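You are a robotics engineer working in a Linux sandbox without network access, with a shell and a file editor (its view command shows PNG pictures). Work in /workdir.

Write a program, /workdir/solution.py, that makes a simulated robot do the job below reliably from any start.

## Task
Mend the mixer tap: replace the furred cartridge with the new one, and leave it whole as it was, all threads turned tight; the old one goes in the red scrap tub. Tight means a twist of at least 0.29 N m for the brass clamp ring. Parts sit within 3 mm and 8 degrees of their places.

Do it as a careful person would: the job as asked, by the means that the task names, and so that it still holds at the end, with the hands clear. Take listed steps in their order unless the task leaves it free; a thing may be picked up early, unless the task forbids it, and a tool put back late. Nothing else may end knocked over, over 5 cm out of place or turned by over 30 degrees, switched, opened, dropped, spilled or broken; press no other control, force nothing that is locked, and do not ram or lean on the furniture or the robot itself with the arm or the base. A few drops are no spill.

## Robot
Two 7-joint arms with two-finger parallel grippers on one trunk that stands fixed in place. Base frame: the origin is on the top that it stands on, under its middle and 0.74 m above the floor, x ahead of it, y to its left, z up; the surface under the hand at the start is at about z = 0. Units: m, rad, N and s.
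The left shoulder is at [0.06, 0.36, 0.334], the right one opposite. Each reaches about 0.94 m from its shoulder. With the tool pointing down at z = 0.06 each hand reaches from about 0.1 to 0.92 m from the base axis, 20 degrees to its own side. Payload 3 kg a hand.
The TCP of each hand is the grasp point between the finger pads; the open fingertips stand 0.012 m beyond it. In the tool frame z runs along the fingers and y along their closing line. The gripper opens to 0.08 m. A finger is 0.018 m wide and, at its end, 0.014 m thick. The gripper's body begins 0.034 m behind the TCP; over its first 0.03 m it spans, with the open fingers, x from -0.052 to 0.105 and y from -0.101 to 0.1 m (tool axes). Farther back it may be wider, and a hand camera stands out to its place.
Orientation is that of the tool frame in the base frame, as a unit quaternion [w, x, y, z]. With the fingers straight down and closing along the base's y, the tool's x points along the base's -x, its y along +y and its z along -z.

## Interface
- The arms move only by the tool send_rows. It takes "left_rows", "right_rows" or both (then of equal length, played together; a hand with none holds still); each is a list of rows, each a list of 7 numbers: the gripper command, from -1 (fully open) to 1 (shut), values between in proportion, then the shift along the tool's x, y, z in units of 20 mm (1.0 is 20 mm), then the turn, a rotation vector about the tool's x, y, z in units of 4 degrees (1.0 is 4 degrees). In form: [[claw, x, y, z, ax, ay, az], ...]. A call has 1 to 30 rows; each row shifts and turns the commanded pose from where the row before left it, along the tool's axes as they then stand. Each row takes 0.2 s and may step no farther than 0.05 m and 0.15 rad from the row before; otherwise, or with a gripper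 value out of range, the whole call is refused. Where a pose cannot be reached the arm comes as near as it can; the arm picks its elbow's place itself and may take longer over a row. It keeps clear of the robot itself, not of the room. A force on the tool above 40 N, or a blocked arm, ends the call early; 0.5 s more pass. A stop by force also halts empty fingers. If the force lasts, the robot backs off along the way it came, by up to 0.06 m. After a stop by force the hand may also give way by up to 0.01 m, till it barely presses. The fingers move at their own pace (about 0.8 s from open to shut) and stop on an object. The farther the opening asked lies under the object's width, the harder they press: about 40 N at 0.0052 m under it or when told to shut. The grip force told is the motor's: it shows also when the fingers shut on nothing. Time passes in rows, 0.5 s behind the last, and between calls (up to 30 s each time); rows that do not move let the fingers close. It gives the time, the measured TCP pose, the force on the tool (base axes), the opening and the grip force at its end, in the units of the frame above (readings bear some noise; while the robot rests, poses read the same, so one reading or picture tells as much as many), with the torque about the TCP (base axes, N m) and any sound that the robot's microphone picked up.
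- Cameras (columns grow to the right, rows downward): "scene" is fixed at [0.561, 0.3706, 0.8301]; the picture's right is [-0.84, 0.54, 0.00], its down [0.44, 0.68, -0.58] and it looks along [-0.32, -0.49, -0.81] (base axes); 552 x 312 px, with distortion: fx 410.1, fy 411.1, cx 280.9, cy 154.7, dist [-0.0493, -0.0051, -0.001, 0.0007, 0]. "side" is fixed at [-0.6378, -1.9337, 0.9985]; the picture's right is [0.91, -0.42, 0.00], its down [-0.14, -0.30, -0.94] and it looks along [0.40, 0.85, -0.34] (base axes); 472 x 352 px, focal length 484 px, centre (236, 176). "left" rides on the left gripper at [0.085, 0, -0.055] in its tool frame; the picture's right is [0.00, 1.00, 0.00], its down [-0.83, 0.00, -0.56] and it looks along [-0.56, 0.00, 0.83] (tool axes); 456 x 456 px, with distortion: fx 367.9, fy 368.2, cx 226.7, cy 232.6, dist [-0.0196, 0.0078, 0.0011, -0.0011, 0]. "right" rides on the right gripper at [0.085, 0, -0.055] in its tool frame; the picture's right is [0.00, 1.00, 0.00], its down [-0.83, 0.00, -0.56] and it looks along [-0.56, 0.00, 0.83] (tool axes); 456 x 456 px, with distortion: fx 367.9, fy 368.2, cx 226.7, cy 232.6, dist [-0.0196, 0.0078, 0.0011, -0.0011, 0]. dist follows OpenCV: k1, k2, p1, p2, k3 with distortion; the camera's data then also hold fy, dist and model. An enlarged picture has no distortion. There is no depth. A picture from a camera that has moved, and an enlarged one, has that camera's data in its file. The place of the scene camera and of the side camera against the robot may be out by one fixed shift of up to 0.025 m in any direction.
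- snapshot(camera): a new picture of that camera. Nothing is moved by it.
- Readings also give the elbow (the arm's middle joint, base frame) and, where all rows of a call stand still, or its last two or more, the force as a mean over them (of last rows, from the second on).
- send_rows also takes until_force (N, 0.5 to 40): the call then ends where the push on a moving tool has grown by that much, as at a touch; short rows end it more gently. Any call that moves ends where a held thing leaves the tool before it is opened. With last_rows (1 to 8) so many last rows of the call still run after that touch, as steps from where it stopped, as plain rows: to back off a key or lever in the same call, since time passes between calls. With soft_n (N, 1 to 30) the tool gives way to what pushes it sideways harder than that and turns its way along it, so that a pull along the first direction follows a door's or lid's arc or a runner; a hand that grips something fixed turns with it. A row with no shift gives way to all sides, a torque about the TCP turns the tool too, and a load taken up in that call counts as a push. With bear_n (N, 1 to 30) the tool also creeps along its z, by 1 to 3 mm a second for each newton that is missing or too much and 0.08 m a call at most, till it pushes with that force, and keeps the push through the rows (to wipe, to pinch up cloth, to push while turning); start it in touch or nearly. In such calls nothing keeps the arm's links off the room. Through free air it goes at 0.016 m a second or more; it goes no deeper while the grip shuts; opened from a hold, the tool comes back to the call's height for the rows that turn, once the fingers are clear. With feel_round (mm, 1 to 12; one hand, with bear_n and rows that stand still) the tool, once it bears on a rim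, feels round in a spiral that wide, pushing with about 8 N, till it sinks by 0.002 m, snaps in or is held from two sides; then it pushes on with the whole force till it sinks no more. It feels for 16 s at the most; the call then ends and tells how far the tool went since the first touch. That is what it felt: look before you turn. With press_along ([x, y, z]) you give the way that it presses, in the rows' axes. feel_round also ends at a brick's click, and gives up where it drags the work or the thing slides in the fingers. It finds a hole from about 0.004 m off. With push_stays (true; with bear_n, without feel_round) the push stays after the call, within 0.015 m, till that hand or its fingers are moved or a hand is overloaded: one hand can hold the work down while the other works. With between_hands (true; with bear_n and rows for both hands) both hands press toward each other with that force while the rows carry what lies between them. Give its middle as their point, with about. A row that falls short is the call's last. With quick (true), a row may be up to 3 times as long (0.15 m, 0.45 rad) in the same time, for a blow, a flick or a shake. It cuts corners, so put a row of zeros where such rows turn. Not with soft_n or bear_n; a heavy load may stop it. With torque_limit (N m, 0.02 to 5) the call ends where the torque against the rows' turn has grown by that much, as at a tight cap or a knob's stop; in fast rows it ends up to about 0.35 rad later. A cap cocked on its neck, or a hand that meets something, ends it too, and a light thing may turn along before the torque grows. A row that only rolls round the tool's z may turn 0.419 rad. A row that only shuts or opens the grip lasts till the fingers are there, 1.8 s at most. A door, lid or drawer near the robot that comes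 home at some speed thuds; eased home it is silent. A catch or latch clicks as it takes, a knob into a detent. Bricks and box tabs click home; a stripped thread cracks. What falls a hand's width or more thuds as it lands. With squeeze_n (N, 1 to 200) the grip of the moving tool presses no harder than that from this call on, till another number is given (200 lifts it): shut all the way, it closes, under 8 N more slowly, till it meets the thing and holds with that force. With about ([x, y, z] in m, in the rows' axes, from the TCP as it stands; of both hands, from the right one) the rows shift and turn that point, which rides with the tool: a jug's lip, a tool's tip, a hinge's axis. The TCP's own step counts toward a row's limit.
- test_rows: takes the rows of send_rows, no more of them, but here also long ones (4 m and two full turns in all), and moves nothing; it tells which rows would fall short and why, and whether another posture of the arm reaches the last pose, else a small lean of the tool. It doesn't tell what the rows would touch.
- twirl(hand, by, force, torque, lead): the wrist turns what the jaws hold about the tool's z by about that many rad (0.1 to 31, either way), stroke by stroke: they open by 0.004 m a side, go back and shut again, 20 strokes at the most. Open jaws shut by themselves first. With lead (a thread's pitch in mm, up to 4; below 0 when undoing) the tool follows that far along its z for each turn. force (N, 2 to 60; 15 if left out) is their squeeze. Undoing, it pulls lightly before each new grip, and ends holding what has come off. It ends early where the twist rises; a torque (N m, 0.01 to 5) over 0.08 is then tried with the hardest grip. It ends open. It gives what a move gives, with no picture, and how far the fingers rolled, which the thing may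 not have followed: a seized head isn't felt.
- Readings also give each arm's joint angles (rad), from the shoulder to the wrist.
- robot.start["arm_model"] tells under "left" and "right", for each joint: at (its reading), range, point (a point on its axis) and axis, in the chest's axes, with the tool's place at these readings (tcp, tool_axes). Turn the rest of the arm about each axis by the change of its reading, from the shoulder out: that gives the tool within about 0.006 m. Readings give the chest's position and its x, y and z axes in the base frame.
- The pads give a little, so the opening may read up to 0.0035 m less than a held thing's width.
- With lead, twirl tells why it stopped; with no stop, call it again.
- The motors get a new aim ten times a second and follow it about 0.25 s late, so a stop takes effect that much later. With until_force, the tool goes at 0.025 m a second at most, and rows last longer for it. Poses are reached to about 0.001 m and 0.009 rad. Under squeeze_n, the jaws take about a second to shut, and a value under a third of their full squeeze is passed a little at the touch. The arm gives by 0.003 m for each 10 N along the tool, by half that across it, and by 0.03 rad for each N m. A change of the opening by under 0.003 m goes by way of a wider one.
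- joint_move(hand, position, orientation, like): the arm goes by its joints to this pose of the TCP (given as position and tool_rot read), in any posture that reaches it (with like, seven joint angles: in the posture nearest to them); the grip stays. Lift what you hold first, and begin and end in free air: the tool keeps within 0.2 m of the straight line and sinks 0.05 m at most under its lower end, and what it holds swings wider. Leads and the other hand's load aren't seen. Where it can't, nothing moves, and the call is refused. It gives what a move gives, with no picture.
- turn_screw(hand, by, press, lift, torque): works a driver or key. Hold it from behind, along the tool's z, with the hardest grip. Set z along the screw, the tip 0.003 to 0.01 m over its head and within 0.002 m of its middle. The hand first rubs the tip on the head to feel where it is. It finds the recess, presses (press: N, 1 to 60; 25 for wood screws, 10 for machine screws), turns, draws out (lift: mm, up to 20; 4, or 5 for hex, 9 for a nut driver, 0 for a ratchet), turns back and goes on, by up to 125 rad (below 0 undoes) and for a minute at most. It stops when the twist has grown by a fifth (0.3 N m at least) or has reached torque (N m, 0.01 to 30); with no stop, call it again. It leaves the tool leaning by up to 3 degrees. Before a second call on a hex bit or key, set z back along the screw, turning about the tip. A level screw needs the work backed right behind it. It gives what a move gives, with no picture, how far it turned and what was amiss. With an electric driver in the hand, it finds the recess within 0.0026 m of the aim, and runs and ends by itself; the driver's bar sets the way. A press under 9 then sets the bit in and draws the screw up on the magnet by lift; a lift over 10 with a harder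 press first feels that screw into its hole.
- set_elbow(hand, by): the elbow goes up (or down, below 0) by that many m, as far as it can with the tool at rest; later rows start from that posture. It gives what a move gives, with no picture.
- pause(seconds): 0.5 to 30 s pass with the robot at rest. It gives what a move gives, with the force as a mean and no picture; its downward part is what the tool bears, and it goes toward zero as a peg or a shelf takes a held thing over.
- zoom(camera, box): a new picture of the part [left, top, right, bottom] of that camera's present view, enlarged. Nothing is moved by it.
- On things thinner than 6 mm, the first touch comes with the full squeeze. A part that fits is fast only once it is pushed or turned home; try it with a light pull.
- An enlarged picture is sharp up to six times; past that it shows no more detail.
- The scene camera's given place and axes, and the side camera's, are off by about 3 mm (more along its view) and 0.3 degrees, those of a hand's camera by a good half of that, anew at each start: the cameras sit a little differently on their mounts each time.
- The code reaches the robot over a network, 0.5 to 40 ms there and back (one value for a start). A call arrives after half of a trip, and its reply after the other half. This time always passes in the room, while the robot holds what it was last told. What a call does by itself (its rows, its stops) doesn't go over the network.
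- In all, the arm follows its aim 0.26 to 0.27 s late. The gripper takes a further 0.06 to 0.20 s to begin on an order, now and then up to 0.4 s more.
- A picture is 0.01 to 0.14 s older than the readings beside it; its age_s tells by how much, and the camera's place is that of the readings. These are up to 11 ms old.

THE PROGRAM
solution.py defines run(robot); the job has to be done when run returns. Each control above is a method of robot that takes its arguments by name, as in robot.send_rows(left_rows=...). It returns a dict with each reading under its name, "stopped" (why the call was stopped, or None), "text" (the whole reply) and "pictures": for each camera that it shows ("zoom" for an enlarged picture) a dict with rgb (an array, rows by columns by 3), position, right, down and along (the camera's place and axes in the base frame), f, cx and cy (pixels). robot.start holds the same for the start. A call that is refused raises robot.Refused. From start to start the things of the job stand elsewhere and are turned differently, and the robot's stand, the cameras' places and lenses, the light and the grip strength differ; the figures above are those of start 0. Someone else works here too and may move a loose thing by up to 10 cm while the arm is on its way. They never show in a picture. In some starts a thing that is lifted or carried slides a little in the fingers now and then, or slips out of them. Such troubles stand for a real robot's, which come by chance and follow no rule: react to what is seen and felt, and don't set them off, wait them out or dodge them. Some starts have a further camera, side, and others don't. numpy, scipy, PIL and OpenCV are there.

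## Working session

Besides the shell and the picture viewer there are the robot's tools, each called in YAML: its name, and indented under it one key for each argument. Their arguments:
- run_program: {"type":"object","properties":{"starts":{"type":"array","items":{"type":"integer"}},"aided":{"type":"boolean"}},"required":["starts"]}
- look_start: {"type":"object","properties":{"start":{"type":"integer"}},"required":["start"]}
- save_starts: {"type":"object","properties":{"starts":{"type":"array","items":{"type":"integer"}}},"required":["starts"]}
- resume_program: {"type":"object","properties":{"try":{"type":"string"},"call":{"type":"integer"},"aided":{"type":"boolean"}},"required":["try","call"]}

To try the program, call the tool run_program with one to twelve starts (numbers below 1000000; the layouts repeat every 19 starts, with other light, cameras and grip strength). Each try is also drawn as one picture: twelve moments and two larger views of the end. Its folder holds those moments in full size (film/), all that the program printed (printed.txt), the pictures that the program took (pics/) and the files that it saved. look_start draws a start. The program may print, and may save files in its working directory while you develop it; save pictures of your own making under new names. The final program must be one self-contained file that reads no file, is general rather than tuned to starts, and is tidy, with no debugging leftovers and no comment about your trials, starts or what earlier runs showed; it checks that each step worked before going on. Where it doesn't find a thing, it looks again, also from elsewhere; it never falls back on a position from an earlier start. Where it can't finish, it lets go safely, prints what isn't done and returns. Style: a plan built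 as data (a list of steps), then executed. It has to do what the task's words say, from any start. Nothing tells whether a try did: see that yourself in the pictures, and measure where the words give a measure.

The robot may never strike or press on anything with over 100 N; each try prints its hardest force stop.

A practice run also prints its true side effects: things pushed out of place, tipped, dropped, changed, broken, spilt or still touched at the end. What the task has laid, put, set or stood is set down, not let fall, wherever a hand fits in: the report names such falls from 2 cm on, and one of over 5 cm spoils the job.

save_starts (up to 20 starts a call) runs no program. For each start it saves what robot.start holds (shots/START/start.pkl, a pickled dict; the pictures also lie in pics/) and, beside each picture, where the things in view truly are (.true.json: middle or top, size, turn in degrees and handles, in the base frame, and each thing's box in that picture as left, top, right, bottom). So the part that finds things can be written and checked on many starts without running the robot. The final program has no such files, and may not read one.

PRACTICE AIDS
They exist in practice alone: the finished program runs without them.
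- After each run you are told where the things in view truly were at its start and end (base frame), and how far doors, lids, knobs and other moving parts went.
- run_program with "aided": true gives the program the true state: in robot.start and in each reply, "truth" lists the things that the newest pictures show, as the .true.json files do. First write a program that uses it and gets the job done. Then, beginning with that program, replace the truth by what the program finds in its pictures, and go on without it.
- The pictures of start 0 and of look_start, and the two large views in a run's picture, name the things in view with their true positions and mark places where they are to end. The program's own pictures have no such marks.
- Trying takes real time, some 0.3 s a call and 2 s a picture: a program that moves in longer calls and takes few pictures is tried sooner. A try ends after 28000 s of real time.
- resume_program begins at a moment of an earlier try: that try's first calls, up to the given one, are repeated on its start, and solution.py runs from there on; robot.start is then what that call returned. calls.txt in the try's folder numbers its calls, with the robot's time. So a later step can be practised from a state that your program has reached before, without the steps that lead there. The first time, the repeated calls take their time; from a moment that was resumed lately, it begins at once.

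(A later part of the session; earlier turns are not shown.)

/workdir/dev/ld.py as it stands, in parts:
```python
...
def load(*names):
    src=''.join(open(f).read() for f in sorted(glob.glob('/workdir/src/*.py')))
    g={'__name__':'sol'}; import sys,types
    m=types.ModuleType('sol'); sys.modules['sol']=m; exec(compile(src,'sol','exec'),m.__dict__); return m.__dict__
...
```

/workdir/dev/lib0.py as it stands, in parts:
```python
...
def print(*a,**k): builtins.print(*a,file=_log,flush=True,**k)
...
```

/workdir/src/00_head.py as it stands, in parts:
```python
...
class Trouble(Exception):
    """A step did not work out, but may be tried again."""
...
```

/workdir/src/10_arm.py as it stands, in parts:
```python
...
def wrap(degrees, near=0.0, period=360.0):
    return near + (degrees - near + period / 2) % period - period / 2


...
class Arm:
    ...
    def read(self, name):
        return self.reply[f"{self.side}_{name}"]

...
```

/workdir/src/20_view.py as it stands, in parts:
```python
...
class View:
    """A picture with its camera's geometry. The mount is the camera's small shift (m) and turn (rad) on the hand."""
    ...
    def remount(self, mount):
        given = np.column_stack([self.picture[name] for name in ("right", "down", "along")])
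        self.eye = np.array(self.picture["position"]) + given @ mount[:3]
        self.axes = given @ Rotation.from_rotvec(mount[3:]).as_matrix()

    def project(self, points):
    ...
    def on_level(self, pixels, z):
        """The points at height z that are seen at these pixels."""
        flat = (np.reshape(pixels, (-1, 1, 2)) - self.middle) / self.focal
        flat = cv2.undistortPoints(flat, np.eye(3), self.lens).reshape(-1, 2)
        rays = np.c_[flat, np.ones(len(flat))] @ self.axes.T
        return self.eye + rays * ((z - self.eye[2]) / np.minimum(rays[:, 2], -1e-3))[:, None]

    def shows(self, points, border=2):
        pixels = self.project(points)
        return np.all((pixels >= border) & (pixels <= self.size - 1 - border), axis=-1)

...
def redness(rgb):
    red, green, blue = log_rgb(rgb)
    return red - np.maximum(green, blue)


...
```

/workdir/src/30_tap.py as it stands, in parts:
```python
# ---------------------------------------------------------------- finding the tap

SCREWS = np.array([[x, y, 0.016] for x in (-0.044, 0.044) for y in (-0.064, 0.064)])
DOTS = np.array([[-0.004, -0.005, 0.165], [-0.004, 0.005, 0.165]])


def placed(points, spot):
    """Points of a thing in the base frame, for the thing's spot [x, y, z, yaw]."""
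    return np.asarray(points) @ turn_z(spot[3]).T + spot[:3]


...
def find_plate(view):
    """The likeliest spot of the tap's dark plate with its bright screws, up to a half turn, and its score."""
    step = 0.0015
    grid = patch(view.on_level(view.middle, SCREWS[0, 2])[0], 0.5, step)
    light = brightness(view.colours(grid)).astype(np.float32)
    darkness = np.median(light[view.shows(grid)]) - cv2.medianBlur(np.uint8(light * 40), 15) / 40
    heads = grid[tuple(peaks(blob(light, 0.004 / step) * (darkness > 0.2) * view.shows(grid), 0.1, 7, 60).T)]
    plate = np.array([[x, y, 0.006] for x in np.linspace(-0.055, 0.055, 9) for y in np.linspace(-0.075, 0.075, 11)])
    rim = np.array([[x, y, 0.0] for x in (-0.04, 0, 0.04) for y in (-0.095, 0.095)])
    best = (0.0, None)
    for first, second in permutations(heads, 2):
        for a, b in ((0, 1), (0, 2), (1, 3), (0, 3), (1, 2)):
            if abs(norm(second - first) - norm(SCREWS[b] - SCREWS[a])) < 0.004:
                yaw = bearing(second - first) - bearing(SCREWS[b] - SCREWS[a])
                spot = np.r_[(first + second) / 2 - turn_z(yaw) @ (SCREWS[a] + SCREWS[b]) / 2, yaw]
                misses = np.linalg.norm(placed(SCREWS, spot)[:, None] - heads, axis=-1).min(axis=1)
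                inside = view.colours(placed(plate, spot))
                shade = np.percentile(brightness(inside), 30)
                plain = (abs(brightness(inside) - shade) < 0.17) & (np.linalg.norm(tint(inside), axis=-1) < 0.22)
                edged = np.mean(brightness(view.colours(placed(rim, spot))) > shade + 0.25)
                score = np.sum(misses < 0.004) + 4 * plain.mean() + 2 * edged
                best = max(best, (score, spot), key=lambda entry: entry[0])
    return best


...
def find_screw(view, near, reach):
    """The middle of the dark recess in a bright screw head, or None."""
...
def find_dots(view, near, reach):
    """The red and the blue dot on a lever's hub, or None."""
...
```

View /tmp/m.png

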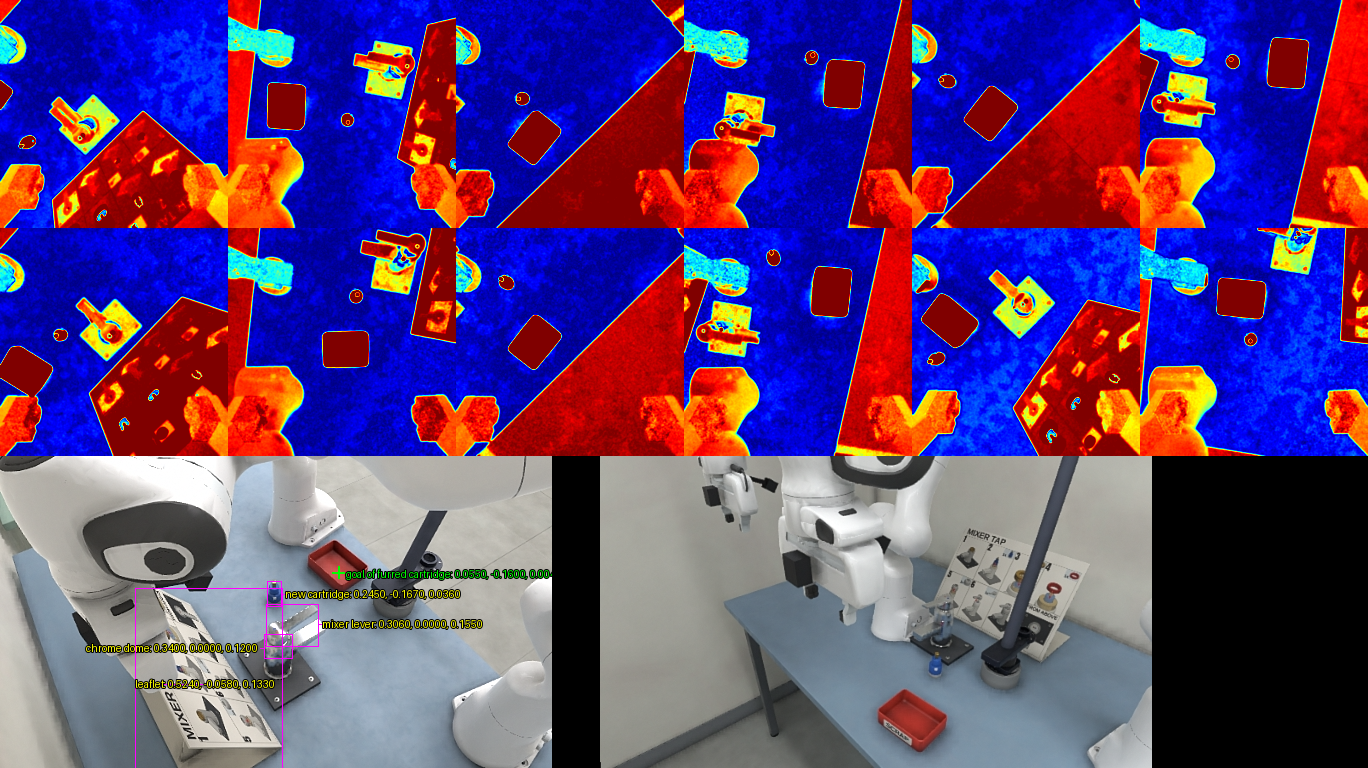

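View /workdir/runs/014_start4/film.png

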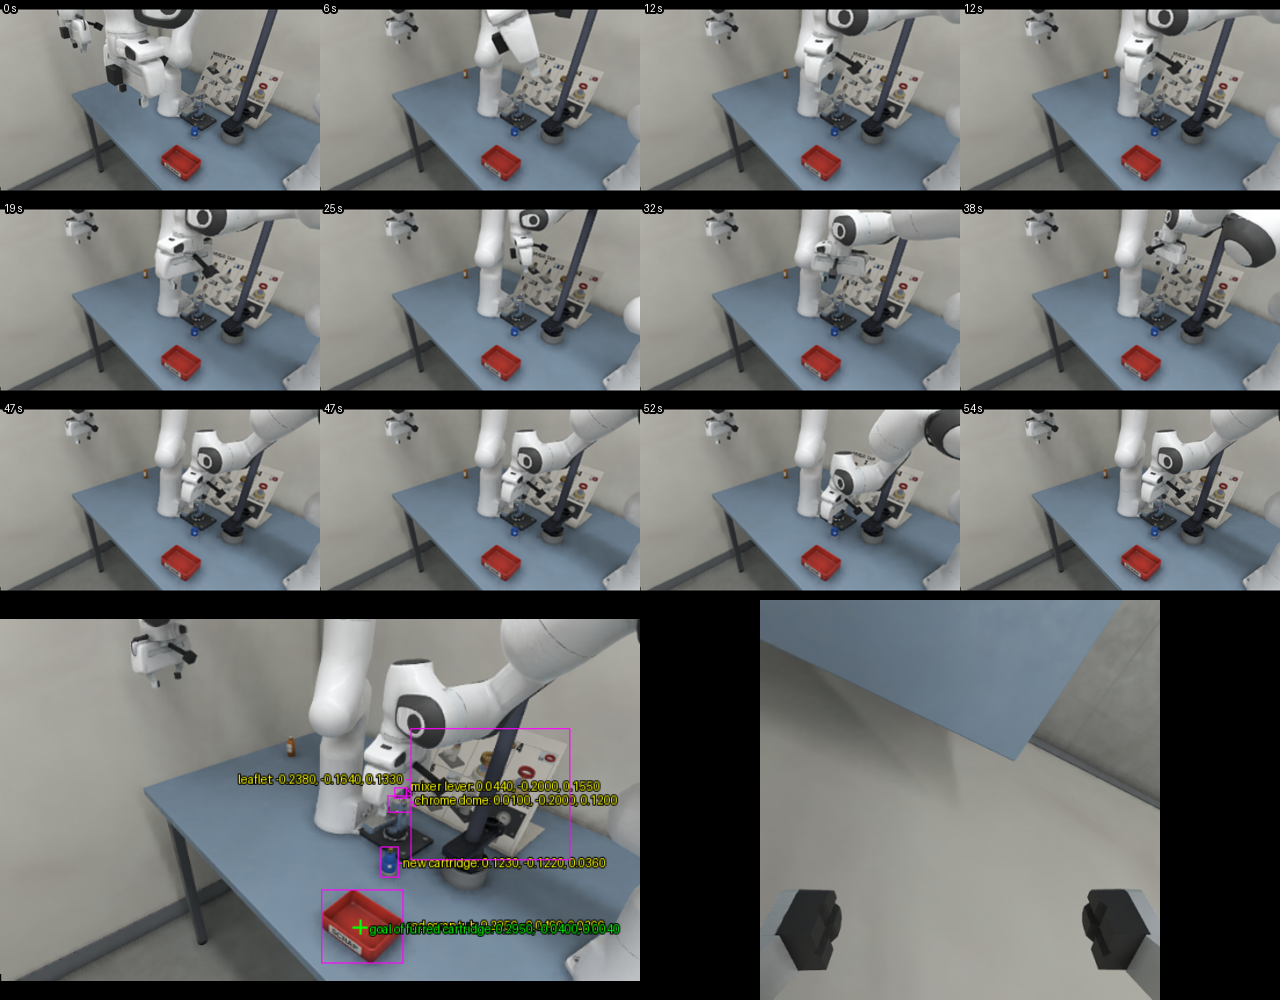

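```bash
cd /workdir && python3 - <<'E'
import re
s=open('src/30_tap.py').read()
s=s.replace("[x, y, 0.016] for x in","[x, y, 0.017] for x in").replace("0.165], [-0.004, 0.005, 0.165]]","0.1653], [-0.004, 0.005, 0.1653]]")
s=s.replace("[[x, y, 0.006] for x in np.linspace(-0.055, 0.055, 9) for y in np.linspace(-0.075, 0.075, 11)]","[[x, y, 0.014] for x in np.linspace(-0.052, 0.052, 9) for y in np.linspace(-0.072, 0.072, 11)]")
s=s.replace('''                score = np.sum(misses < 0.004) + 4 * plain.mean() + 2 * edged
''','''                score = np.sum(misses < 0.004) + 4 * plain.mean() * (shade < usual - 0.25) + 2 * edged
''').replace('''    darkness = np.median(light[view.shows(grid)]) - cv2''','''    usual = np.median(light[view.shows(grid)])
    darkness = usual - cv2''')
s+='''def tap_marks(view, tap):
    """The screws and dots that a view shows of a roughly known tap, as (point on the tap, pixel)."""
    found = [(screw, find_screw(view, placed(screw, tap), 0.008)) for screw in SCREWS]
    dots = find_dots(view, placed(DOTS.mean(axis=0), tap), 0.016)
    found += [] if dots is None else list(zip(DOTS, dots))
    return [(point, view.project(seen)) for point, seen in found if seen is not None]


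def adjust_tap(views, tap):
    """The tap's spot and the camera's mount that best explain the marks in views from several sides."""
    marks = [(view, point, pixel) for view in views for point, pixel in tap_marks(view, tap)]
    if len(marks) < 8:
        raise Trouble("too few of the tap's screws and dots are in sight")

    def misses(state):
        for view in views:
            view.remount(state[4:])
        seen = [(view.project(placed(point, state[:4])) - pixel) / (0.001 * view.focal) for view, point, pixel in marks]
        return np.r_[np.ravel(seen), 2 * state[2] / 0.001, 2 * state[4:] / (0.0015, 0.0015, 0.002, 0.003, 0.003, 0.003)]

    fit = least_squares(misses, np.r_[tap, np.zeros(6)], loss="soft_l1", f_scale=2.0, x_scale="jac")
    if np.median(abs(fit.fun)) > 1.5:
        raise Trouble("the views of the tap disagree")
    return fit.x[:4], fit.x[4:]


def find_tub(view):
    """The spot of the red tub (its yaw is that of the long side), or None."""
    red = ndimage.binary_opening(redness(cv2.GaussianBlur(view.rgb, (0, 0), 1.0)) > 0.25, iterations=2)
    labels, count = ndimage.label(red)
    for label in range(1, count + 1):
        corners = view.on_level(np.argwhere(labels == label)[:, ::-1], 0.8 * TUB[2])
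        middle, sides, angle = cv2.minAreaRect(np.float32(corners[:, :2] * 1000))
        if np.all(abs(np.sort(sides)[::-1] / 1000 - TUB[:2]) < 0.018):
            return np.array([middle[0] / 1000, middle[1] / 1000, 0.0, angle + 90 * (sides[1] > sides[0])])
    return None


'''
s=s.replace("\n\n\ndef placed","\nTUB = np.array([0.13, 0.1, 0.04])\n\n\ndef placed").replace("finding the tap","finding the tap and the tub")
open('src/30_tap.py','w').write(s)
E
cat > /tmp/b.py <<'E'
import sys,time; sys.path.insert(0,'dev'); from ld import *; globals().update(load())
np.set_printoptions(precision=2,suppress=True,linewidth=160)
for s in S14:
    d=d14(s); tr={t['name']:t for x in d for t in x[3]}
    T=np.array(tr['chrome dome']['centre']); yaw=tr['mixer lever']['yaw']-90; spot=np.r_[T[:2],0,yaw]
    f=[find_plate(View(x[1])) for x in d[:2]]; sc,sp=max(f,key=lambda e:e[0]); sp[3]=wrap(sp[3],yaw,180); sp[2]=0
    t=time.time(); tap,m=adjust_tap([View(x[1]) for x in d if x[0]=='tapzoom'],sp)
    tubs=[find_tub(View(x[1],m)) for x in d[:2]]
    print(s,[round(e[0],1) for e in f],(tap-spot)*[1e3,1e3,1e3,1],m[:3]*1e3,np.degrees(m[3:]),round(time.time()-t,2),[None if u is None else ((u[:2]-tr['red scrap tub']['top'][:2])*1e3,round(wrap(u[3]-tr['red scrap tub']['yaw'],0,180))) for u in tubs])
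E
python3 /tmp/b.py
```

```text
Traceback (most recent call last):
  File "/tmp/b.py", line 9, in <module>
    print(s,[round(e[0],1) for e in f],(tap-spot)*[1e3,1e3,1e3,1],m[:3]*1e3,np.degrees(m[3:]),round(time.time()-t,2),[None if u is None else ((u[:2]-tr['red scrap tub']['top'][:2])*1e3,round(wrap(u[3]-tr['red scrap tub']['yaw'],0,180))) for u in tubs])
                                                                                                                                                     ~~~~~~~~~~~~~~~~~~~^^^^^^^
KeyError: 'top'
```

```bash
cd /workdir && sed -i "s/tr\['red scrap tub'\]\['top'\]/(tr['red scrap tub'].get('top') or tr['red scrap tub']['centre'])/" /tmp/b.py && python3 /tmp/b.py
```

```text
0 [np.float64(8.0), np.float64(8.1)] [ 0.19  0.1  -0.35  0.01] [-0.03  1.71 -0.57] [-0.04 -0.01 -0.01] 0.34 [None, (array([ 1.18, -1.07]), 0)]
1 [np.float64(6.3), np.float64(7.7)] [-0.18 -0.18  0.35  0.03] [ 2.46 -0.54  0.84] [ 0.05  0.09 -0.04] 0.25 [(array([ 0.07, -0.77]), 0), (array([ 0.31, -0.16]), 0)]
2 [np.float64(6.7), np.float64(8.3)] [0.15 0.16 0.1  0.01] [0.55 1.25 1.54] [-0.1  -0.01 -0.01] 0.34 [(array([ 0.31, -0.59]), 0), (array([0.66, 0.65]), 0)]
4 [np.float64(6.1), np.float64(7.9)] [-0.3  -0.53 -0.29  0.13] [-0.02  0.74 -0.51] [-0.   -0.08  0.09] 0.37 [(array([-1.05, -1.57]), 0), (array([-0.64, -0.88]), 0)]
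5 [np.float64(8.3), np.float64(6.2)] [ 0.05 -0.37  0.09  0.15] [0.36 0.82 1.14] [-0.12  0.05  0.01] 0.33 [(array([ 0.79, -0.28]), 0), (array([ 1.45, -0.64]), 0)]
11 [np.float64(6.4), np.float64(8.1)] [ 0.2  -0.39  0.02 -0.06] [-0.21  0.45  0.39] [0.07 0.12 0.05] 0.35 [(array([-0.69, -1.65]), 0), (array([ 0.25, -0.05]), 0)]
12 [np.float64(7.8), np.float64(8.0)] [0.52 0.09 0.2  0.25] [-0.18  1.19  2.73] [-0.14  0.13  0.05] 0.36 [None, (array([ 1.59, -1.93]), 0)]
17 [np.float64(8.3), np.float64(6.1)] [ 0.3  -0.09 -0.68  0.06] [-1.8   2.37 -1.93] [-0.09 -0.08 -0.02] 0.34 [(array([ 0.72, -0.15]), 1), (array([0.34, 0.39]), 1)]
```

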